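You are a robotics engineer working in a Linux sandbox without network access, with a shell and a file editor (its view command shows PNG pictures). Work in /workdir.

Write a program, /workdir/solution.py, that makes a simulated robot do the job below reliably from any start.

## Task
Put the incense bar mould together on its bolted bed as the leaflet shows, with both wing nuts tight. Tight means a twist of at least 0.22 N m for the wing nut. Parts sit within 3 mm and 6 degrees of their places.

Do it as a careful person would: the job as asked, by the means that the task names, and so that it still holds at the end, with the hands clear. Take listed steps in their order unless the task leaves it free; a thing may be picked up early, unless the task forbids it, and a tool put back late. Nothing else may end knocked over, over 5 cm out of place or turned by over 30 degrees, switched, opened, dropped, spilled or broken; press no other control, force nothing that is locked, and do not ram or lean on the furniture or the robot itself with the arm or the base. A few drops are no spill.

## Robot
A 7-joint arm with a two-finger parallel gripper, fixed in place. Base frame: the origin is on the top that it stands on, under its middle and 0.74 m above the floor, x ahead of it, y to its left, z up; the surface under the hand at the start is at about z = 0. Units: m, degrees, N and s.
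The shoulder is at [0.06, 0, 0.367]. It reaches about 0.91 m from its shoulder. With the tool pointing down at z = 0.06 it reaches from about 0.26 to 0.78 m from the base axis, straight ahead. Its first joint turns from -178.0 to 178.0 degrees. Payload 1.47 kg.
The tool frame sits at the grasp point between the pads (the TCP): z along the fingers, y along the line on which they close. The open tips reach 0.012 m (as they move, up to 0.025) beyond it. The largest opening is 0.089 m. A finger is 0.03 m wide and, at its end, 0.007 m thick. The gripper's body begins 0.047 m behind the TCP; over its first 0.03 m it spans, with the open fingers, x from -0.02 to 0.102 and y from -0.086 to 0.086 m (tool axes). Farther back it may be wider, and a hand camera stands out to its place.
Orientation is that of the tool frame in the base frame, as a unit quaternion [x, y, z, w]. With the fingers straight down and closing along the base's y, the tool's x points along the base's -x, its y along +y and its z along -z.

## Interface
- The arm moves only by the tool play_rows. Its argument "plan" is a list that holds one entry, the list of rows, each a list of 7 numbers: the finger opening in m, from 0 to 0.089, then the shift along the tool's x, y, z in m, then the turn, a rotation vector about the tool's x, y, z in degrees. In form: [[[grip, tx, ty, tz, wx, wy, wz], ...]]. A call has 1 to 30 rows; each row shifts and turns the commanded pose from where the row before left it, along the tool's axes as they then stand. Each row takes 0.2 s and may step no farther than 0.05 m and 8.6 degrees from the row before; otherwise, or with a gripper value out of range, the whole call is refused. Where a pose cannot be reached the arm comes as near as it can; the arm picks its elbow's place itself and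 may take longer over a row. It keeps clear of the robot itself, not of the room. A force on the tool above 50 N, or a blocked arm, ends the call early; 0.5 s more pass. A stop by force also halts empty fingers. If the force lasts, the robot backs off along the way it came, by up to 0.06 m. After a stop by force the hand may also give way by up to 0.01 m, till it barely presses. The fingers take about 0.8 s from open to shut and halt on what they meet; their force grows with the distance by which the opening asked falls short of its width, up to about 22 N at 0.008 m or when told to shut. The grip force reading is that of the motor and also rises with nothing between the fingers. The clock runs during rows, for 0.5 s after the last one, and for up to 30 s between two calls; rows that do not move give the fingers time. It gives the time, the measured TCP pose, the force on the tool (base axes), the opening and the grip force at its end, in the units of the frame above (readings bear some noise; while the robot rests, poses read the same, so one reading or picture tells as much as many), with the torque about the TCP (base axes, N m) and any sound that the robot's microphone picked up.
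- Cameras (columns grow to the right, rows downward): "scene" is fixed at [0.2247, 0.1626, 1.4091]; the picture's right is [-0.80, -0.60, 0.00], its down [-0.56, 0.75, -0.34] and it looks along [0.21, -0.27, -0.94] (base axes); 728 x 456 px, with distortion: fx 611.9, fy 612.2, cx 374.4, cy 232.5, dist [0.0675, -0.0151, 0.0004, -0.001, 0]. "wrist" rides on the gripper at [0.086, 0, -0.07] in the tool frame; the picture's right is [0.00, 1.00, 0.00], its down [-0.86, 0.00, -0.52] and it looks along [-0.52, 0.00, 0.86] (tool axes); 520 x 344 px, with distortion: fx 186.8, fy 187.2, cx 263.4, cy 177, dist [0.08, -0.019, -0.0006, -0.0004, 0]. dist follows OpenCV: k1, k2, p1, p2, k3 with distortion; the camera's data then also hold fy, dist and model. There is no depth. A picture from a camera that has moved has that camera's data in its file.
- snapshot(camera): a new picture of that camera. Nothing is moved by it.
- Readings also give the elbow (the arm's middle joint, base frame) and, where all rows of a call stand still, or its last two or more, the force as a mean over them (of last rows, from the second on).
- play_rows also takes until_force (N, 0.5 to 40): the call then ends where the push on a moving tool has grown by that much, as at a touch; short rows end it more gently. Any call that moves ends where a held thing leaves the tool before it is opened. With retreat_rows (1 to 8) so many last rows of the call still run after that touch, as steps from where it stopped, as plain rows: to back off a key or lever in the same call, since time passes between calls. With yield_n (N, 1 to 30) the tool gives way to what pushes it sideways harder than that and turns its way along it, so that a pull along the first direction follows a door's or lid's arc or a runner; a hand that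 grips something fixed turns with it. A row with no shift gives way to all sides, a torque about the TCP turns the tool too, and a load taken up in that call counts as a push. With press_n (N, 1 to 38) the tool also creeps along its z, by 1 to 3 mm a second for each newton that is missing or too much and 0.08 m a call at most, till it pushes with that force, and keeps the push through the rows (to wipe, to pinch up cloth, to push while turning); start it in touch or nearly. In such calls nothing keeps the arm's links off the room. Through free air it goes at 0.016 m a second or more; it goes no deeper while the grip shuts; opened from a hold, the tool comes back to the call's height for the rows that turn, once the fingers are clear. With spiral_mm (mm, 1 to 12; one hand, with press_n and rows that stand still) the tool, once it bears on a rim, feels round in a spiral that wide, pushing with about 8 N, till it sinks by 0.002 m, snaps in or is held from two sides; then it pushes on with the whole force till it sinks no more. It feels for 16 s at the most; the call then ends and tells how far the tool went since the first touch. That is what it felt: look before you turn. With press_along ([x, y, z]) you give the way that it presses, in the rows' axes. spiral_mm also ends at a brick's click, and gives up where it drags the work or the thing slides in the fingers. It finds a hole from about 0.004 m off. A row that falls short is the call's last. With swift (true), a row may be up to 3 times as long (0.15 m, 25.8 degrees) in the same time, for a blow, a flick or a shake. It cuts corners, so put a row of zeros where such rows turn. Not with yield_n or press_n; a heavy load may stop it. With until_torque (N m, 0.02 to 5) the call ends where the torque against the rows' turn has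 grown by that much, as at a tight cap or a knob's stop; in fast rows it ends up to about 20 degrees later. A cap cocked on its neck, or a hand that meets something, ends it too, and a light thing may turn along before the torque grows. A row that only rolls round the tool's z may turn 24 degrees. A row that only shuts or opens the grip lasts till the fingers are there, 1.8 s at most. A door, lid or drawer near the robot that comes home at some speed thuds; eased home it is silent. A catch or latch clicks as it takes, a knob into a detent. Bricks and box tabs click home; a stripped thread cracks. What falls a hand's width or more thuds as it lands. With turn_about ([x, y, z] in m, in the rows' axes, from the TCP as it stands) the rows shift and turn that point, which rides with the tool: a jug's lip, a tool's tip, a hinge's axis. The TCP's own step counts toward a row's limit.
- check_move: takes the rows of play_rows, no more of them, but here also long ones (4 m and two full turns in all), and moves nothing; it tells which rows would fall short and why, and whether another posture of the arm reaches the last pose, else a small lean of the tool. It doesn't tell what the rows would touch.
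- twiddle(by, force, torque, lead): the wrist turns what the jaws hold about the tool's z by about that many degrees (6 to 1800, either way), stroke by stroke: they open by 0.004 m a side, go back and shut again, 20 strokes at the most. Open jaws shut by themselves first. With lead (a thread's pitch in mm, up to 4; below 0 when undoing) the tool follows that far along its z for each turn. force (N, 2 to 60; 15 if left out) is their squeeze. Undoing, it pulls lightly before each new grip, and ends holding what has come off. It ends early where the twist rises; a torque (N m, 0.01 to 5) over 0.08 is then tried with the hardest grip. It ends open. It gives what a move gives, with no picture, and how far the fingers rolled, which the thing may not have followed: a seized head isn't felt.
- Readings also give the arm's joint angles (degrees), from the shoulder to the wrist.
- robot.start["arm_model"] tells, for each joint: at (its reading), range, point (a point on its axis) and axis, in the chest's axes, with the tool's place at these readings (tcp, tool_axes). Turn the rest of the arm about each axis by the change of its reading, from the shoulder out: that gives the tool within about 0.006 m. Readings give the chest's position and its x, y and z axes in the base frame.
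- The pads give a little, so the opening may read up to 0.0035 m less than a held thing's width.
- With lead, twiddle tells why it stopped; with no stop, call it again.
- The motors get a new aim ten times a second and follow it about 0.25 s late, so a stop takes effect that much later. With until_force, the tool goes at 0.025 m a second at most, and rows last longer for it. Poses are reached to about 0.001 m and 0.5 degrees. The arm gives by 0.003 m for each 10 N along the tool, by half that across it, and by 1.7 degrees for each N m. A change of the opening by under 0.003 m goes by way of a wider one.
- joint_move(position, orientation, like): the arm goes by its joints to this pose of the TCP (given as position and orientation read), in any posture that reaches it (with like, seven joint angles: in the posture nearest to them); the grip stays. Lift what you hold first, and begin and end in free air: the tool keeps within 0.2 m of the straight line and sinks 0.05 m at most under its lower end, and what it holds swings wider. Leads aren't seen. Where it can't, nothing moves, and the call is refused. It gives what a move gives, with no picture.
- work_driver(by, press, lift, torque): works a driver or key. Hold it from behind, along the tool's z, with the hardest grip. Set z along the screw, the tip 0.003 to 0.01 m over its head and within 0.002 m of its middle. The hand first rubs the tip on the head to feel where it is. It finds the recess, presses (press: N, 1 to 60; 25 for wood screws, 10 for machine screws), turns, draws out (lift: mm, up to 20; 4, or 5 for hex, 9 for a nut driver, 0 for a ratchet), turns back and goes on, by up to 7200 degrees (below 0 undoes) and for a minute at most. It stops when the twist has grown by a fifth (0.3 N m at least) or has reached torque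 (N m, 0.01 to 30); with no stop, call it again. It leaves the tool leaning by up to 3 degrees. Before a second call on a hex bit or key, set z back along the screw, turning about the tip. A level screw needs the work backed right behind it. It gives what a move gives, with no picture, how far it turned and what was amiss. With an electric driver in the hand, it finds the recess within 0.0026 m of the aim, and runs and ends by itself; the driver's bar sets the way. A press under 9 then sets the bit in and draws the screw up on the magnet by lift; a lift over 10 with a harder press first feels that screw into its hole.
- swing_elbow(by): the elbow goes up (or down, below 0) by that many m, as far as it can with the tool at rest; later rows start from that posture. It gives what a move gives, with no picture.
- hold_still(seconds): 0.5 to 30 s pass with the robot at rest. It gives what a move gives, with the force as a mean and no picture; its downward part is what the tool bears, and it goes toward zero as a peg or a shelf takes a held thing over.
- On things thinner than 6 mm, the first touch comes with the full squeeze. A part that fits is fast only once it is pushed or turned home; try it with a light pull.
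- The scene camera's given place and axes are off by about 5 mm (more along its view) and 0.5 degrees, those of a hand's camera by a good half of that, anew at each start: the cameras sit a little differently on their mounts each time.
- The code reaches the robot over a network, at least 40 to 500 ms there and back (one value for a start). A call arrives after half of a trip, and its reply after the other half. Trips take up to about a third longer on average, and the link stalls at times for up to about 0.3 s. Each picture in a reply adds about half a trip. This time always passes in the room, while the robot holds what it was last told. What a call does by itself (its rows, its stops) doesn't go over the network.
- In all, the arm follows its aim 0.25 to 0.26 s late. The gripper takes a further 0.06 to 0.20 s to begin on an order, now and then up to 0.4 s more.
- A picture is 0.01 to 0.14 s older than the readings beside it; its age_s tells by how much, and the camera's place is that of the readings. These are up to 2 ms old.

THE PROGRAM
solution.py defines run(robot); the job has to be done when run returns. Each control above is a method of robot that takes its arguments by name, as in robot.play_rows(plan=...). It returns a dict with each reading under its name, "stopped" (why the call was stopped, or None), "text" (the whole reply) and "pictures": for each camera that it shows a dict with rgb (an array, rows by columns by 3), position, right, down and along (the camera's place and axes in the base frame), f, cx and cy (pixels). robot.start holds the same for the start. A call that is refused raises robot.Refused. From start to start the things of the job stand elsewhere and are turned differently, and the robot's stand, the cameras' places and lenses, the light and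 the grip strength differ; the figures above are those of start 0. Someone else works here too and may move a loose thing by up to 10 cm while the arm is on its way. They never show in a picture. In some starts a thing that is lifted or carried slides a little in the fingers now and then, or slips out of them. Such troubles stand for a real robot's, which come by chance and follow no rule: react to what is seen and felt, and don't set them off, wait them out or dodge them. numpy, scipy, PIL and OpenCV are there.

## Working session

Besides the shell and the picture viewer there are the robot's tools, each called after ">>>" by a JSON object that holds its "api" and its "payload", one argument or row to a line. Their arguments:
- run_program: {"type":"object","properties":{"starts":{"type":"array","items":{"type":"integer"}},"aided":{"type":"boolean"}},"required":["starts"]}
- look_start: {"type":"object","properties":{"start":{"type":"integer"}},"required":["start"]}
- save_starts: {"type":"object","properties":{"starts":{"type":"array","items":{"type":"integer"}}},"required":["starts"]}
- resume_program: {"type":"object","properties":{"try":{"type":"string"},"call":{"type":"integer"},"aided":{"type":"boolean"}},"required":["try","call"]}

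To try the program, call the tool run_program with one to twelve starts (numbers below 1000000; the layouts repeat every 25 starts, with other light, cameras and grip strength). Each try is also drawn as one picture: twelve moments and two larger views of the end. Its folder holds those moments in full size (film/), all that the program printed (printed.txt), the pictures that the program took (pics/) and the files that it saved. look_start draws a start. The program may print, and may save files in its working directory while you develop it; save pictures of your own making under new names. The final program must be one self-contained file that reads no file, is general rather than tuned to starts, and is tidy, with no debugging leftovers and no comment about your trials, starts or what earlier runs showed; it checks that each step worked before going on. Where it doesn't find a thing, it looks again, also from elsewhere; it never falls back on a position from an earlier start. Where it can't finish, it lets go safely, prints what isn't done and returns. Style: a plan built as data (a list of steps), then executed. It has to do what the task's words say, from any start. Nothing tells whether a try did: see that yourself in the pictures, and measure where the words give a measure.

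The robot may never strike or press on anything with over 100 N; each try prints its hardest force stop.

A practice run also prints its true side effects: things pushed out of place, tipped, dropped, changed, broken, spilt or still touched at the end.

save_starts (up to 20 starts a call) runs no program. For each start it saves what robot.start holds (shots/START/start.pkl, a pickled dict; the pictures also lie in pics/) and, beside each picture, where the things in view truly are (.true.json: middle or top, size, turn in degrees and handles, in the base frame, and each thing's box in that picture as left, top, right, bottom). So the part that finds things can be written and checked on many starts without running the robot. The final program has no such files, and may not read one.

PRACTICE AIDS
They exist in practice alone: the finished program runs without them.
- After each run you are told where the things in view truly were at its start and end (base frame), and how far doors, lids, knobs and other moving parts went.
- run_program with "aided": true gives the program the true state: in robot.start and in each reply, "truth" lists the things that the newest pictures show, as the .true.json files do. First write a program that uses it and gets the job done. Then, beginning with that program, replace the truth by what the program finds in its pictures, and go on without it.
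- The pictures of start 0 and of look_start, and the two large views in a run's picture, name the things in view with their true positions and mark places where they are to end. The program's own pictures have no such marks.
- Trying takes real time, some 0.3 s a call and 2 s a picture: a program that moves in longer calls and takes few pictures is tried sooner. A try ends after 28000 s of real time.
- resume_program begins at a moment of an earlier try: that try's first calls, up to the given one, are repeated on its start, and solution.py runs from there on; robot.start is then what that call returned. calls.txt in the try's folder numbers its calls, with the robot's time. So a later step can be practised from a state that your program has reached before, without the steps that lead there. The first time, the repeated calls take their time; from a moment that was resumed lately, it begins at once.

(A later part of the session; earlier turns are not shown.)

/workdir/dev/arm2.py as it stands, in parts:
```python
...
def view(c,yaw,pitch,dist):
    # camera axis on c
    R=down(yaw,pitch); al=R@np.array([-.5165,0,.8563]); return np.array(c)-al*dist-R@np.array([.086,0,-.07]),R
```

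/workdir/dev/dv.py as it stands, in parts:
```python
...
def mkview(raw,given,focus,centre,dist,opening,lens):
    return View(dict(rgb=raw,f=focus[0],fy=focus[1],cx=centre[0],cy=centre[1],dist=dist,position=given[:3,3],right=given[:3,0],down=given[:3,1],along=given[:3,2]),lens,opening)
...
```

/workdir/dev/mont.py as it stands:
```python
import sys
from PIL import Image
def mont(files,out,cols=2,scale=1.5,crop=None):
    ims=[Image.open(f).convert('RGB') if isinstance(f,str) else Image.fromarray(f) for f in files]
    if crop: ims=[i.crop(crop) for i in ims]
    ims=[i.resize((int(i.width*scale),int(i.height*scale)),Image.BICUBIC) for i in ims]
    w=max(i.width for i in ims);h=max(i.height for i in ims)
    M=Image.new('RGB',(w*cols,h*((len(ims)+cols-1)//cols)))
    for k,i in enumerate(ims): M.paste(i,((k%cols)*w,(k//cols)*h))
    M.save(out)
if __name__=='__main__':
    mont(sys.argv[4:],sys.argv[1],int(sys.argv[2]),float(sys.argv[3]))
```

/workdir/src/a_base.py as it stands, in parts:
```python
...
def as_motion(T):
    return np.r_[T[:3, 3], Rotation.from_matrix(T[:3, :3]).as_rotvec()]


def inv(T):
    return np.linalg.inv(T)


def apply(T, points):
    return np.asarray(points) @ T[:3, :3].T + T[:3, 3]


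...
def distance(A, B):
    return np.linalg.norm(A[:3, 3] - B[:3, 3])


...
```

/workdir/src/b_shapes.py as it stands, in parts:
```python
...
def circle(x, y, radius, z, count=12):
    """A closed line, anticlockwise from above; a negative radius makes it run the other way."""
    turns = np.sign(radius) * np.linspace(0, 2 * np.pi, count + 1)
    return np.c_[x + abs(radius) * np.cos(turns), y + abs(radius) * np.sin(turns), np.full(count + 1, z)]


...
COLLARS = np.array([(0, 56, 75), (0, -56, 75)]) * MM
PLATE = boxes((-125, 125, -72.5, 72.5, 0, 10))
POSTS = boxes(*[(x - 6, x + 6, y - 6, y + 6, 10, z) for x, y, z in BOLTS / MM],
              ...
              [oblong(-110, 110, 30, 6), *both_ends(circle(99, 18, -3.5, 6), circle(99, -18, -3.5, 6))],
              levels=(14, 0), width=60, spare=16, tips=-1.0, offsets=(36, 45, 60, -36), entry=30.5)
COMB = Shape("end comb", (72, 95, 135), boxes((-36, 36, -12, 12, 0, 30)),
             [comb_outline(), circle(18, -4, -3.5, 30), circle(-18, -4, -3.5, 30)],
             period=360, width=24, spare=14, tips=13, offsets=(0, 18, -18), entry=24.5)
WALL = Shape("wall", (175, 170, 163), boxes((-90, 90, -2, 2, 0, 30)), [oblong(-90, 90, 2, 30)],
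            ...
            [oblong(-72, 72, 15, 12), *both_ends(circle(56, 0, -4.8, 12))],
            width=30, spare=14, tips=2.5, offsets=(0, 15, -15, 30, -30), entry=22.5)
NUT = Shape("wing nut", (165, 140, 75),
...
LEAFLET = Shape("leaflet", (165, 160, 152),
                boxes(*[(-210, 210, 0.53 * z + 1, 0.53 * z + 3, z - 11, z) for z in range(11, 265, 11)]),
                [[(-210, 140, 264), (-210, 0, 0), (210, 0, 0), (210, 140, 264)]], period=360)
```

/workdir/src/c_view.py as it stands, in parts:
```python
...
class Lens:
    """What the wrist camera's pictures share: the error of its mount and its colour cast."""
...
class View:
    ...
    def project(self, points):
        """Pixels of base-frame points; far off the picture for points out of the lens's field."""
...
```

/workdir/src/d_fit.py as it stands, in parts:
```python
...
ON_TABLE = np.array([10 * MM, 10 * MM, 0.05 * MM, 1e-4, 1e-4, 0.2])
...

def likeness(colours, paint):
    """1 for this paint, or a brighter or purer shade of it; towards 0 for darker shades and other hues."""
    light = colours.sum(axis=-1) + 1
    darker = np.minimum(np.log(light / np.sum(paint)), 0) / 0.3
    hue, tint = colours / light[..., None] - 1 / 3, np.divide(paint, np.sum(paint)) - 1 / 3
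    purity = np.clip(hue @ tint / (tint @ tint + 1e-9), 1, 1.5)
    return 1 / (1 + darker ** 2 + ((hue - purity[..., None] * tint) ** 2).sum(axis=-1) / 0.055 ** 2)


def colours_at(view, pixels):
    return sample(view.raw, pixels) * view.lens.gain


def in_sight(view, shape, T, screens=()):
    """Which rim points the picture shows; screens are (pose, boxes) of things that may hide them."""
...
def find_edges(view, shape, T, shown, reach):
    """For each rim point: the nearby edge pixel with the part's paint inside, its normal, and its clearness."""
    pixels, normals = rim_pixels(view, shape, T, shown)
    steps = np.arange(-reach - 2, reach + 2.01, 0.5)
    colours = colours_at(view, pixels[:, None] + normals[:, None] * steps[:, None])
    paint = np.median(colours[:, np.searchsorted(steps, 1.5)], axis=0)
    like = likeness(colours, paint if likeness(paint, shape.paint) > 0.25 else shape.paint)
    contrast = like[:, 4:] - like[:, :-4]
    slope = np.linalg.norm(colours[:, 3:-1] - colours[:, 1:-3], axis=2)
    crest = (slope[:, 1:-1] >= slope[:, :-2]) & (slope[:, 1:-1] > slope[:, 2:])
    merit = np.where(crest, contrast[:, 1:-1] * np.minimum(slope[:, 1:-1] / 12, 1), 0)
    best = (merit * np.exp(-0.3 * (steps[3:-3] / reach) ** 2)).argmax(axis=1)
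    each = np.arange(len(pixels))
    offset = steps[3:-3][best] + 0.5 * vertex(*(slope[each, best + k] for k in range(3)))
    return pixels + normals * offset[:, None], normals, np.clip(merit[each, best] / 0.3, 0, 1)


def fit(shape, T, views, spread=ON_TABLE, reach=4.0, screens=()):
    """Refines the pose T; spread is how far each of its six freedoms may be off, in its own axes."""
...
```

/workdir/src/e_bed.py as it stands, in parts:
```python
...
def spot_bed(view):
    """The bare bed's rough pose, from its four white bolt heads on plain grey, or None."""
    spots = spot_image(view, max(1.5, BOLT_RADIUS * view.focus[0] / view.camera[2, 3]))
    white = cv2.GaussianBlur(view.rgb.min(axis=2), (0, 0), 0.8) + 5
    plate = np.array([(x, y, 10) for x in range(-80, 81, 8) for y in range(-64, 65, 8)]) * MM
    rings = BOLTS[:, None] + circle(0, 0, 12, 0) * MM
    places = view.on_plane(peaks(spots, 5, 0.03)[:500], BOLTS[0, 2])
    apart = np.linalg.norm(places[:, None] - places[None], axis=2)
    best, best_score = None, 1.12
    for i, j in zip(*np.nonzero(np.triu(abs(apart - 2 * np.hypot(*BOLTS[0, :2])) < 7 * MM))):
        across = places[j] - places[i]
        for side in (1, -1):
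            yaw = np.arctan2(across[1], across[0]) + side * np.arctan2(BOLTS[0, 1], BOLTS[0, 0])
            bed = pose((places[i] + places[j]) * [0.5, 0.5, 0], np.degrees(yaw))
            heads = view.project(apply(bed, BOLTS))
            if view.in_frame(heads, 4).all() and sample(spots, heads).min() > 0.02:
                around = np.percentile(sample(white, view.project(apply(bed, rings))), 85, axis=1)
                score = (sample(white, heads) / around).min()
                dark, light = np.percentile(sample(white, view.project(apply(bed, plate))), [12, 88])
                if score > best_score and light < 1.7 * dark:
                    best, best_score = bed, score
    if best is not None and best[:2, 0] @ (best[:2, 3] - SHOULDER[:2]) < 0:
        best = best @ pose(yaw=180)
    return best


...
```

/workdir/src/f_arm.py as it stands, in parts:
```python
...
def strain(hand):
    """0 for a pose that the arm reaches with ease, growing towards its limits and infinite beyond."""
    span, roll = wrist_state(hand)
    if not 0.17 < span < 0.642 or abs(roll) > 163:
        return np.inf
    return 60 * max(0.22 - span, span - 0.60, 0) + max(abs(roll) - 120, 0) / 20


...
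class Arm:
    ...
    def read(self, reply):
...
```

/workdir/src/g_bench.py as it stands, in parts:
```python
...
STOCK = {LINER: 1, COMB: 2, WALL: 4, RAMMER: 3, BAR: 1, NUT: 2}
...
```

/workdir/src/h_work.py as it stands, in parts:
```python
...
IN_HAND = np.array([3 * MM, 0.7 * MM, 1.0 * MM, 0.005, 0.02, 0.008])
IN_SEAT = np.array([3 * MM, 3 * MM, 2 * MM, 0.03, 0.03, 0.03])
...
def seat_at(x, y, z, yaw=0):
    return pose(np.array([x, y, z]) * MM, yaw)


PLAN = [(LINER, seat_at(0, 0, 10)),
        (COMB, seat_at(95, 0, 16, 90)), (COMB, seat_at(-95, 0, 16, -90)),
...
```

```bash
cd /workdir && cat >> dev/dv.py <<'E'
SHN={s.name:s for s in [*STOCK,LEAFLET]}
def load_run(d):
    st,VV,FITS=pickle.load(open(f'/workdir/runs/{d}/views.pkl','rb')); lens=Lens(); lens.error=st['err']; lens.gain=st['gain']
    V={}
    for n,*a,truth in VV: V[n]=mkview(*a,lens); V[n].truth=truth; V[n].n=n
    return st,V,FITS
def crop(view,sh,P,size=460,tag='',screens=(),rmax=400):
    shown=in_sight(view,sh,P,screens); px=view.project(apply(P,sh.rim))
    if shown.sum()<3: c=np.array([260,172]); r=260
    else: c=(px[shown].min(0)+px[shown].max(0))/2; r=min(rmax,max(np.ptp(px[shown],axis=0).max()/2+12,25))
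    k=size/2/r; M=np.array([[k,0,size/2-k*c[0]],[0,k,size/2-k*c[1]]])
    im=cv2.warpAffine((255*(np.clip(view.rgb,0,255)/255)**.8).astype(np.uint8),M,(size,size),flags=cv2.INTER_CUBIC)
    if shown.sum()>=3:
        e,n,cl=find_edges(view,sh,P,shown,1.5); ok=(cl>.5)&(abs(((e-px[shown])*n).sum(1))<.9)
        for u,o in zip(px[shown],ok): cv2.circle(im,tuple(np.round((M@[*u,1])*16).astype(int)),14,(0,255,0) if o else (255,0,0),-1,cv2.LINE_AA,4)
    cv2.putText(im,tag,(4,16),0,.55,(255,255,0),1); return im
def show(d,ns,out='/tmp/m.png',cols=4,size=440):
    st,V,FITS=load_run(d); ims=[]
    for fn,name,vs,T,P,m,s in FITS:
        for n in vs:
            if n in ns: ims.append(crop(V[n],SHN[name],P,size,'%d %s m%.2f'%(n,fn,m)))
    mont(ims,out,cols,1)
def fm(T): 
    v=as_motion(T); return '%s %s'%(np.round(v[:3]*1000,1),np.round(np.degrees(v[3:]),1))
E
cat > dev/sh.py <<'E'
exec(open('/workdir/dev/dv.py').read())
show(sys.argv[1],[int(a) for a in sys.argv[2:]])
E
python dev/sh.py 010_start5 29 31 40 42 45 47 52 63; grep -n "^  #\(37\|70\|8[0-9]\|9[0-9]\) .*until" runs/010_start5/log.txt | cut -c1-135; head -c 600 runs/010_start5/calls.txt
```

```text
38:  #37 t92 play n1 d[-0.  -0.   5.6] r[ 0.  0. -0.] {'until_force': 5} p [ 431.1 -219.2   33.3] F [0.4, 0.0, 0.4] T [0.06, -0.02, 0.0
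89:  #70 t140 play n1 d[ 5.7 -0.   9.8] r[ 0.  0. -0.] {'until_force': 5} p [ 479.5 -214.8   60.7] F [0.2, -0.9, 0.5] T [0.02, 0.04, -0
106:  #81 t151 play n1 d[ 4.1 -0.   7.1] r[ 0. -0. -0.] {'until_force': 5} p [ 480.5 -215.1   78. ] F [-1.1, 0.6, -0.9] T [0.0, -0.03, 
107:  #82 t152 play n1 d[ 4.4 -1.   7.6] r[ 0.  0. -0.] {'until_force': 5} p [ 479.8 -215.    69.9] F [0.0, 0.8, -1.8] T [0.01, 0.01, -
108:  #83 t153 play n1 d[ 6.  -0.  10.3] r[ 0.  0. -0.] {'until_force': 5} p [ 480.2 -214.3   60.8] F [-0.2, 0.1, 0.0] T [-0.01, -0.02,
115:  #87 t157 play n1 d[ 4.  -0.1  6.8] r[-0.  0. -0.] {'until_force': 5} p [ 478.9 -213.7   79.7] F [3.5, -1.8, -1.9] T [-0.07, -0.1,
116:  #88 t158 play n1 d[5.4 0.8 9.1] r[-0.  0. -0.] {'until_force': 5} p [ 479.  -214.    68.3] F [3.4, 0.3, -0.6] T [0.0, -0.11, 0.01
117:  #89 t160 play n1 d[5.2 0.9 8.9] r[0. 0. 0.] {'until_force': 5} p [ 479.3 -214.2   60.9] F [-0.2, -0.2, 0.2] T [-0.01, 0.01, 0.03]
124:  #93 t164 play n1 d[ 4.  -0.1  6.8] r[-0. -0. -0.] {'until_force': 5} p [ 480.2 -213.8   77.3] F [-1.7, -1.8, -1.6] T [-0.05, 0.08
125:  #94 t165 play n1 d[ 4.1 -0.   7. ] r[ 0. -0.  0.] {'until_force': 5} p [ 480.6 -213.6   69.6] F [-3.8, -0.9, -1.0] T [-0.01, 0.13
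126:  #95 t166 play n1 d[ 5.9 -0.9 10. ] r[-0.  0. -0.] {'until_force': 5} p [ 480.3 -213.8   60.8] F [-0.7, -1.1, 0.1] T [0.01, 0.01, 
1 1.6 s play_rows
2 5.3 s joint_move
3 6.4 s play_rows
4 6.5 s snapshot
5 8.9 s play_rows
6 9.1 s snapshot
7 12.1 s play_rows
8 12.3 s snapshot
9 16.6 s play_rows
10 16.8 s snapshot
11 26.0 s play_rows
12 26.2 s snapshot
13 29.6 s play_rows
14 29.8 s snapshot
15 33.5 s play_rows
16 33.6 s snapshot
17 37.0 s play_rows
18 37.2 s snapshot
19 60.6 s play_rows
20 71.2 s play_rows
21 71.4 s snapshot
22 73.0 s play_rows
23 73.2 s snapshot
24 74.4 s play_rows
25 75.6 s play_rows
26 77.6 s play_rows
27 78.9 s play_rows
28 83.8 s play_rows
29 84.0 s snapshot
30 85.4 s play_rows
31 85.6 s snapshot
32 86.
```

View /tmp/m.png

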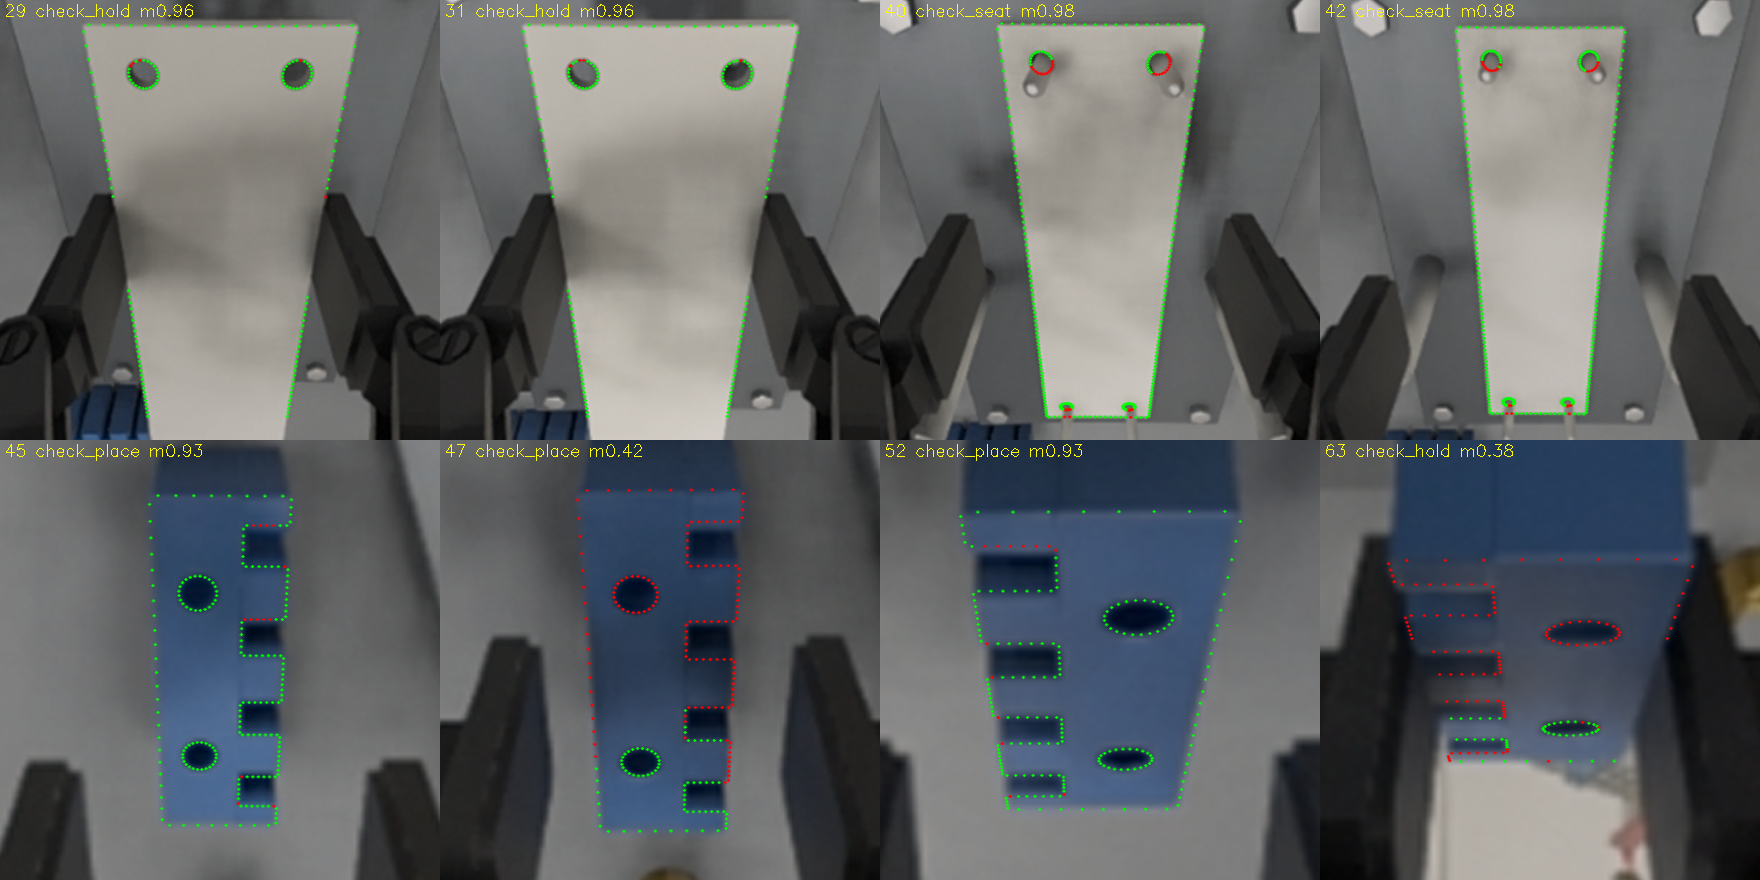

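```bash
cd /workdir && python - <<'E'
p='/workdir/src/d_fit.py'
s=open(p).read()
a=s.index('def likeness'); b=s.index('def colours_at')
s=s[:a]+'''def likeness(colours, paint, slack=1.0):
    """1 for this paint, or a brighter or purer shade of it; towards 0 for darker shades and other hues."""
    paint = np.asarray(paint)
    light, full = colours.sum(axis=-1, keepdims=True) + 1, paint.sum(axis=-1, keepdims=True) + 1
    hue, tint = colours / light - 1 / 3, paint / full - 1 / 3
    purity = (hue * tint).sum(axis=-1, keepdims=True) / ((tint * tint).sum(axis=-1, keepdims=True) + 1e-9)
    darker = np.minimum(np.log(light / full), 0)[..., 0] / 0.3
    stray = np.linalg.norm(hue - np.clip(purity, 1, 1.5) * tint, axis=-1) / 0.055
    return 1 / (1 + (darker ** 2 + stray ** 2) / slack ** 2)


'''+s[b:]
a=s.index('    paint = np.median(colours[:, np.searchsorted'); b=s.index('    best = (merit')
s=s[:a]+'''    inside, outside = colours[:, 5:-1], colours[:, 1:-5]
    slack = np.interp(distance(T, view.camera), [0.15, 0.33], [2.4, 1.0])   # near the hand, parts lie in its shadow
    slope = np.linalg.norm(colours[:, 3:-1] - colours[:, 1:-3], axis=2)
    crest = (slope[:, 1:-1] >= slope[:, :-2]) & (slope[:, 1:-1] > slope[:, 2:])
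    merit = crest * likeness(inside, shape.paint, slack) ** 2 * (1 - likeness(outside, inside))
'''+s[b:]
s=s.replace("np.clip(merit[each, best] / 0.3, 0, 1)","np.clip(merit[each, best] / 0.2, 0, 1)")
open(p,'w').write(s)

p='/workdir/src/b_shapes.py'
s=open(p).read()
s=s.replace("(-125, 125, -72.5, 72.5, 0, 10)","(-125, 125, -72.5, 72.5, 0, 12)").replace("entry=30.5","entry=28.5").replace("entry=24.5","entry=22.5")
open(p,'w').write(s)
p='/workdir/src/h_work.py'
s=open(p).read()
s=s.replace("seat_at(0, 0, 10)","seat_at(0, 0, 12)").replace(", 16, ",", 18, ").replace("y, 16)","y, 18)")
open(p,'w').write(s)
p='/workdir/src/f_arm.py'
s=open(p).read()
s=s.replace("0.17 < span","0.148 < span").replace("0.22 - span","0.18 - span")
open(p,'w').write(s)
p='/workdir/src/e_bed.py'
s=open(p).read()
s=s.replace("(x, y, 10) for x","(x, y, 12) for x")
open(p,'w').write(s)
E
cat > dev/refit.py <<'E'
exec(open('/workdir/dev/dv.py').read())
st,V,FITS=load_run(sys.argv[1])
for fn,name,vs,T,P,m,s in FITS[:int(sys.argv[2])]:
    f=fit(SHN[name],T,[V[n] for n in vs],{'check_hold':IN_HAND,'check_seat':IN_SEAT}.get(fn,ON_TABLE),reach=5)
    print(fn,name,vs,'%.2f->%.2f'%(m,f.match),fm(inv(P)@f.pose))
E
python dev/refit.py 010_start5 11; export OMP_NUM_THREADS=1; (python dev/t14.py 0 > /tmp/a.txt & python dev/t14.py 1 > /tmp/b.txt; wait); cat /tmp/a.txt /tmp/b.txt | sort -k2,2 -s | grep -v " let " | awk '{k=$2; $2="";$3=""; a[k]=a[k] " |" $0} END{for(k in a) print k, a[k]}'
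```

```text
check_place liner [21] 0.99->1.00 [ 0.  0. -0.] [-0.  0. -0.]
check_place liner [23] 1.00->1.00 [-0. -0. -0.] [ 0.  0. -0.]
check_hold liner [29] 0.96->0.97 [ 0. -0.  0.] [-0. -0. -0.]
check_hold liner [31] 0.96->0.97 [-0.  0.  0.] [-0.  0.  0.]
check_seat liner [40, 42] 0.98->0.88 [-0. -0.  0.] [-0. -0.  0.]
check_place end comb [45] 0.93->0.94 [-0.  0.  0.] [-0.  0. -0.]
check_place end comb [47] 0.42->0.79 [ 0.1  0.  -0. ] [-0.  0. -0.]
check_place end comb [50] 0.88->0.90 [ 0.  0. -0.] [-0. -0. -0.]
check_place end comb [52] 0.93->0.96 [ 0. -0. -0.] [-0. -0.  0.]
check_hold end comb [61] 0.38->0.74 [-0.1  0.  -0. ] [ 0.1 -0.1  0. ]
check_hold end comb [63] 0.38->0.73 [-0.1  0.  -0. ] [ 0.1 -0.1  0. ]
nut  |0   [0.87, 0.94] |10   [0.92, 0.81] |14   [0.68, 0.74] |4   [0.94, 0.93] |6   [0.88, 0.74] |8   [0.91, 0.73] |1   [0.96, 0.98] |13   [0.83, 0.92] |3   [0.6, 0.77] |5   [0.69, 0.93] |7   [0.0, 0.9] |9   [0.75, 0.85]
mer  |0   [0.97, 0.95, 0.91] 0.73/0.9 (-0.49 -0.09) 0.66/0.9 (-0.49 -0.09) |10   [0.83, 0.81, 0.88] 0.79/0.9 (-0.49 -0.09) 0.72/0.9 (-0.49 -0.09) |14   [0.9, 0.92, 0.92] 0.64/0.9 (-0.49 -0.09) 0.60/0.9 (-0.49 -0.09) |4   [0.93, 0.94, 0.94] 0.66/0.9 (-0.49 -0.09) 0.59/0.9 (-0.49 -0.09) |6   [0.87, 0.88, 0.84] 0.73/0.9 (-0.49 -0.09) 0.67/0.9 (-0.49 -0.09) |8   [0.77, 0.75, 0.86] 0.60/0.9 (-0.49 -0.09) 0.59/0.9 (-0.49 -0.09) |1   [0.81, 0.75, 0.65] 0.68/0.9 (-0.49 -0.09) 0.64/0.9 (-0.49 -0.09) |13   [0.86, 0.95, 0.94] 0.64/0.9 (-0.49 -0.09) 0.62/0.9 (-0.49 -0.09) |3   [0.79, 0.71, 0.83] 0.66/0.9 (-0.49 -0.09) 0.60/0.9 (-0.49 -0.09) |5   [0.91, 0.92, 0.8] 0.75/0.9 (-0.49 -0.09) 0.72/0.9 (-0.49 -0.09) |7   [0.85, 0.87, 0.91] 0.61/0.9 (-0.49 -0.09) 0.61/0.9 (-0.49 -0.09) |9   [0.96, 0.9, 0.86] 0.75/0.9 (-0.49 -0.09) 0.69/0.9 (-0.48 -0.09)
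omb  |0   [0.98, 0.97] |10   [0.93, 0.95] |14   [0.96, 0.92] |4   [0.98, 0.97] |6   [0.94, 0.85] |8   [0.92, 0.91] |1   [0.97, 0.98] |13   [0.96, 0.94] |3   [0.88, 0.9] |5   [0.97, 0.95] |7   [0.93, 0.96] |9   [0.97, 0.98]
ner  |0   [1.0] |10   [1.0] |14   [1.0] |4   [1.0] |6   [1.0] |8   [1.0] |1   [1.0] |13   [1.0] |3   [0.99] |5   [1.0] |7   [1.0] |9   [1.0]
bar  |0   [0.93] |10   [0.97] |14   [0.78] |4   [0.98] |6   [0.91] |8   [0.97] |1   [0.95] |13   [0.71] |3   [0.88] |5   [0.76] |7   [0.81] |9   [0.92]
all  |0   [1.0, 0.9, 0.95, 0.95] 0.62/1.0 (0.12 -0.20) 0.55/0.8 (0.01 -0.20) |10   [1.0, 1.0, 0.95, 1.0] 0.56/0.8 (0.23 0.11) |14   [1.0, 1.0, 1.0, 1.0] 0.58/0.8 (-0.19 -0.12) |4   [1.0, 1.0, 1.0, 1.0] 0.78/0.8 (0.19 0.07) 0.56/1.0 (0.12 -0.20) |6   [0.97, 1.0, 0.99, 0.95] |8   [0.99, 0.9, 1.0, 0.87] 0.64/0.7 (0.23 0.06) |1   [0.99, 1.0, 1.0, 1.0] |13   [0.9, 0.99, 1.0, 1.0] 0.55/0.8 (-0.21 -0.17) |3   [0.98, 0.94, 0.9, 0.84] |5   [1.0, 1.0, 1.0, 1.0] 0.75/0.8 (0.19 0.06) 0.64/0.7 (0.21 0.08) |7   [1.0, 1.0, 0.9, 0.95] 0.56/0.8 (0.23 0.04) |9   [1.0, 1.0, 1.0, 0.86] 0.64/0.8 (0.21 0.11) 0.56/1.0 (-0.50 -0.03)
```

```bash
cd /workdir && ls && wc -l src/* dev/* && cat mk.sh && cat src/a_base.py src/b_shapes.py
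```

```text
dev
mk.sh
pics
runs
shots
solution.py
src
start0
   77 src/a_base.py
  142 src/b_shapes.py
   94 src/c_view.py
  148 src/d_fit.py
   79 src/e_bed.py
  140 src/f_arm.py
  144 src/g_bench.py
  165 src/h_work.py
   26 dev/arm2.py
   41 dev/cam0.py
   46 dev/dv.py
    9 dev/e1.py
   49 dev/e2.py
   20 dev/e3.py
   20 dev/e4.py
   53 dev/hooks.py
   29 dev/kin.py
   34 dev/lib0.py
   12 dev/mont.py
    5 dev/refit.py
    2 dev/sh.py
   15 dev/t1.py
    7 dev/t10.py
   26 dev/t11.py
   21 dev/t12.py
   14 dev/t13.py
   23 dev/t14.py
   11 dev/t15.py
    7 dev/t2.py
   11 dev/t3.py
   12 dev/t4.py
   35 dev/t5.py
   21 dev/t6.py
   10 dev/t7.py
   12 dev/t8.py
   12 dev/t9.py
   16 dev/tail1.py
   37 dev/tail_survey.py
 1625 total
#!/bin/sh
cd /workdir; cat src/[a-y]_*.py "$@" > solution.py; (cd /tmp; PYTHONPATH=$PYTHONPATH:/workdir python -B -c "import solution")
"""Assembles the incense bar mould on its bolted bed, in the order of its leaflet.

All seeing is done with the wrist camera: known shapes are fitted to its pictures, on the
table, in the fingers and again in their seats. Poses are 4x4 matrices in metres; the
drawings of the parts and of the hand are in millimetres.
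"""
import itertools
from dataclasses import dataclass, field

import cv2
import numpy as np
from scipy import ndimage
from scipy.optimize import least_squares
from scipy.spatial.transform import Rotation

MM = 0.001
UP = np.array([0.0, 0.0, 1.0])


class Setback(Exception):
    """A step went wrong in a way that another attempt may mend."""


# ---------------------------------------------------------------- poses

def pose(xyz=(0, 0, 0), yaw=0.0, pitch=0.0, roll=0.0):
    T = np.eye(4)
    T[:3, :3] = Rotation.from_euler("ZYX", [yaw, pitch, roll], degrees=True).as_matrix()
    T[:3, 3] = xyz
    return T


def motion(v):
    """The pose for a shift v[:3] (m) and a rotation vector v[3:] (rad)."""
    T = np.eye(4)
    T[:3, :3] = Rotation.from_rotvec(v[3:6]).as_matrix()
    T[:3, 3] = v[:3]
    return T


def as_motion(T):
    return np.r_[T[:3, 3], Rotation.from_matrix(T[:3, :3]).as_rotvec()]


def inv(T):
    return np.linalg.inv(T)


def apply(T, points):
    return np.asarray(points) @ T[:3, :3].T + T[:3, 3]


def raised(T, dz):
    return pose((0, 0, dz)) @ T


def yaw_of(T):
    return np.degrees(np.arctan2(T[1, 0], T[0, 0]))


def wrap(angle, period=360.0):
    return (angle + period / 2) % period - period / 2


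def angle_between(A, B):
    return np.degrees(np.linalg.norm(as_motion(inv(A) @ B)[3:]))


def distance(A, B):
    return np.linalg.norm(A[:3, 3] - B[:3, 3])


def hand_pose(xyz, yaw, lean=0.0):
    """Fingers down, the camera's side towards yaw; a lean swings the tips to that side."""
    return pose(xyz, yaw, -lean, 180.0)


# ---------------------------------------------------------------- drawings (mm)

def boxes(*spans):
    """Boxes given as (x0, x1, y0, y1, z0, z1), as an array of low and high corners in metres."""
    return np.sort(np.array(spans, float).reshape(-1, 3, 2), axis=2).transpose(0, 2, 1) * MM


def circle(x, y, radius, z, count=12):
    """A closed line, anticlockwise from above; a negative radius makes it run the other way."""
    turns = np.sign(radius) * np.linspace(0, 2 * np.pi, count + 1)
    return np.c_[x + abs(radius) * np.cos(turns), y + abs(radius) * np.sin(turns), np.full(count + 1, z)]


def depth_in(solids, points):
    """How far each point lies outside the nearest of these boxes; below zero inside one."""
    q = abs(points[:, None] - solids.mean(axis=1)) - (solids[:, 1] - solids[:, 0]) / 2
    return (np.linalg.norm(np.maximum(q, 0), axis=2) + np.minimum(q.max(axis=2), 0)).min(axis=1)


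def blocked(solids, eye, points):
    """Whether one of the boxes stands between the eye and each point."""
    rays = points - eye
    t = (solids - eye)[None] / np.where(abs(rays) < 1e-9, 1e-9, rays)[:, None, None]
    enter, leave = t.min(axis=2).max(axis=2), t.max(axis=2).min(axis=2)
    end = 1 - 1.5 * MM / np.linalg.norm(rays, axis=1)[:, None]
    return ((enter < leave) & (leave > 0) & (enter < end)).any(axis=1)


def skin(solids, pitch=5 * MM):
    """Points all over the surfaces of these boxes."""
    points = []
    for low, high in solids:
        axes = [np.linspace(a, b, int(np.ceil((b - a) / pitch)) + 1) for a, b in zip(low, high)]
        grid = np.stack(np.meshgrid(*axes), -1).reshape(-1, 3)
        points.append(grid[((grid == low) | (grid == high)).any(axis=1)])
    return np.vstack(points)


def tip_depth(opening):
    """How far the fingertips reach beyond the TCP; they swing on links."""
    link = 56.7 * MM
    return 25.5 * MM - link + np.sqrt(link ** 2 - (opening / 2 - 8 * MM) ** 2)


def hand_solids(opening):
    """The fingers, their links, the gripper's body and the camera, in the tool frame."""
    w, tip = max(opening, 0.0) / 2 / MM, tip_depth(opening) / MM
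    finger = [(15, w, w + 7, 15, 0), (15, w, w + 13, 42, 15), (17, w, w + 19, 60, 42),
              (20, w - 6, w + 30, 75, 55), (20, w, w + 42, 105, 68)]
    return boxes(*[(-x, x, side * y0, side * y1, tip - z0, tip - z1)
                   for x, y0, y1, z0, z1 in finger for side in (1, -1)],
                 (-30, 30, -52, 52, -80, -47), (-40, 40, -52, 52, -260, -80), (-58, -30, -30, 30, -125, -85),
                 (76, 112, -16, 16, -108, -66), (38, 90, -12, 12, -135, -90))


SHOULDER = np.array([0.06, 0.0, 0.367])
STAND = boxes((-130, 140, -125, 210, 65, 100), (-90, 90, -90, 90, 0, 65), (-10, 130, -70, 70, 100, 430))
WIDEST = 0.089

BOLT_RADIUS = 6.5 * MM
BOLTS = np.array([(x, y, 15.0) for x in (113, -113) for y in (60.5, -60.5)]) * MM
PIN_TIPS = np.array([(x, y, 40.3) for x in (99, -99) for y in (18, -18)]) * MM
COLLARS = np.array([(0, 56, 75), (0, -56, 75)]) * MM
PLATE = boxes((-125, 125, -72.5, 72.5, 0, 12))
POSTS = boxes(*[(x - 6, x + 6, y - 6, y + 6, 10, z) for x, y, z in BOLTS / MM],
              *[(x - 2.5, x + 2.5, y - 2.5, y + 2.5, 10, z) for x, y, z in PIN_TIPS / MM],
              *[(-7.5, 7.5, y - 7.5, y + 7.5, 10, z) for _, y, z in COLLARS / MM],
              *[(-4, 4, y - 4, y + 4, z, 97.5) for _, y, z in COLLARS / MM])


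def oblong(x0, x1, half, z0, z1=None):
    """The outline of a face from x0 to x1, rising from z0 to z1."""
    z1 = z0 if z1 is None else z1
    return [(x0, -half, z0), (x1, -half, z1), (x1, half, z1), (x0, half, z0), (x0, -half, z0)]


def both_ends(*lines):
    return [np.array(line) * turn for line in lines for turn in ([1, 1, 1], [-1, -1, 1])]


def comb_outline():
    line = [(-36, -12), (36, -12), (36, 12)]
    for x in (27, 9, -9, -27):
        line += [(x + 3.8, 12), (x + 3.8, 4), (x - 3.8, 4), (x - 3.8, 12)]
    return [(x, y, 30) for x, y in line + [(-36, 12), (-36, -12)]]


@dataclass(eq=False)
class Shape:
    """A kind of thing. Its origin is the middle of its underside, and x runs along it."""
    name: str
    paint: tuple            # colour of its top, where the table is (100, 100, 100)
    solids: np.ndarray
    outlines: list          # edges of its top faces, with the face on their left
    levels: tuple = (0,)    # heights at which it may stand at first
    period: int = 180       # the turn after which it looks the same
    width: float = 0        # across y, where the fingers take it
    spare: float = 0        # how much wider they open on the way down
    tips: float = 0         # how far above its underside the fingertips are
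    offsets: tuple = (0,)   # how far along it from its middle they may be
    entry: float = 0        # how far above its seat it meets the pins, slots or studs

    def __post_init__(self):
        points, tangents = [], []
        for line in self.outlines:
            for a, b in itertools.pairwise(np.array(line, float)):
                length = np.linalg.norm(b - a)
                count = max(1, round(length / (1.2 if length < 20 else 3.0)))
                points += [a + (b - a) * (k + 0.5) / count for k in range(count)]
                tangents += [(b - a) / length] * count
        self.rim, self.tangents = np.array(points) * MM, np.array(tangents)
        self.inward = np.cross(UP, self.tangents)
        lengthwise = abs(self.tangents[:, 0]) > abs(self.tangents[:, 1])
        self.weight = np.where(lengthwise, 1.0, max(1.0, 0.4 * lengthwise.sum() / (~lengthwise).sum()))
        self.size = np.ptp(self.solids.reshape(-1, 3), axis=0)
        self.skin = skin(self.solids, max(4 * MM, self.size[0] / 40))


LINER = Shape("liner", (185, 180, 171), boxes((-110, 110, -30, 30, 0, 6)),
              [oblong(-110, 110, 30, 6), *both_ends(circle(99, 18, -3.5, 6), circle(99, -18, -3.5, 6))],
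              levels=(14, 0), width=60, spare=16, tips=-1.0, offsets=(36, 45, 60, -36), entry=28.5)
COMB = Shape("end comb", (72, 95, 135), boxes((-36, 36, -12, 12, 0, 30)),
             [comb_outline(), circle(18, -4, -3.5, 30), circle(-18, -4, -3.5, 30)],
             period=360, width=24, spare=14, tips=13, offsets=(0, 18, -18), entry=22.5)
WALL = Shape("wall", (175, 170, 163), boxes((-90, 90, -2, 2, 0, 30)), [oblong(-90, 90, 2, 30)],
             levels=(8,), width=4, spare=10, tips=19, offsets=(10, 30, 50), entry=30)
RAMMER = Shape("rammer", (152, 118, 78),
               boxes((-82, 82, -6.5, 6.5, 0, 22), (-24, 24, -6.5, 6.5, 22, 26), (-18, 18, -6.5, 6.5, 26, 47)),
               [oblong(-18, 18, 6.5, 47), *both_ends([(18, -6.5, 30), *oblong(30, 82, 6.5, 22)[:4], (18, 6.5, 30)])],
               levels=(8, 0), width=13, spare=12, tips=34, entry=30)
BAR = Shape("press bar", (138, 65, 59), boxes((-72, 72, -15, 15, 0, 12)),
            [oblong(-72, 72, 15, 12), *both_ends(circle(56, 0, -4.8, 12))],
            width=30, spare=14, tips=2.5, offsets=(0, 15, -15, 30, -30), entry=22.5)
NUT = Shape("wing nut", (165, 140, 75),
            boxes((-7, 7, -7, 7, 0, 11), (9, 20, -2.1, 2.1, 6, 21), (-20, -9, -2.1, 2.1, 6, 21)),
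            [circle(0, 0, -4.45, 11.3, 16), *both_ends(circle(0, 0, 8.25, 11.3, 24)[2:11], oblong(12, 17.5, 2.1, 21.3))],
            width=4.2, spare=14, tips=13, entry=10.5)
LEAFLET = Shape("leaflet", (165, 160, 152),
                boxes(*[(-210, 210, 0.53 * z + 1, 0.53 * z + 3, z - 11, z) for z in range(11, 265, 11)]),
                [[(-210, 140, 264), (-210, 0, 0), (210, 0, 0), (210, 140, 264)]], period=360)
```

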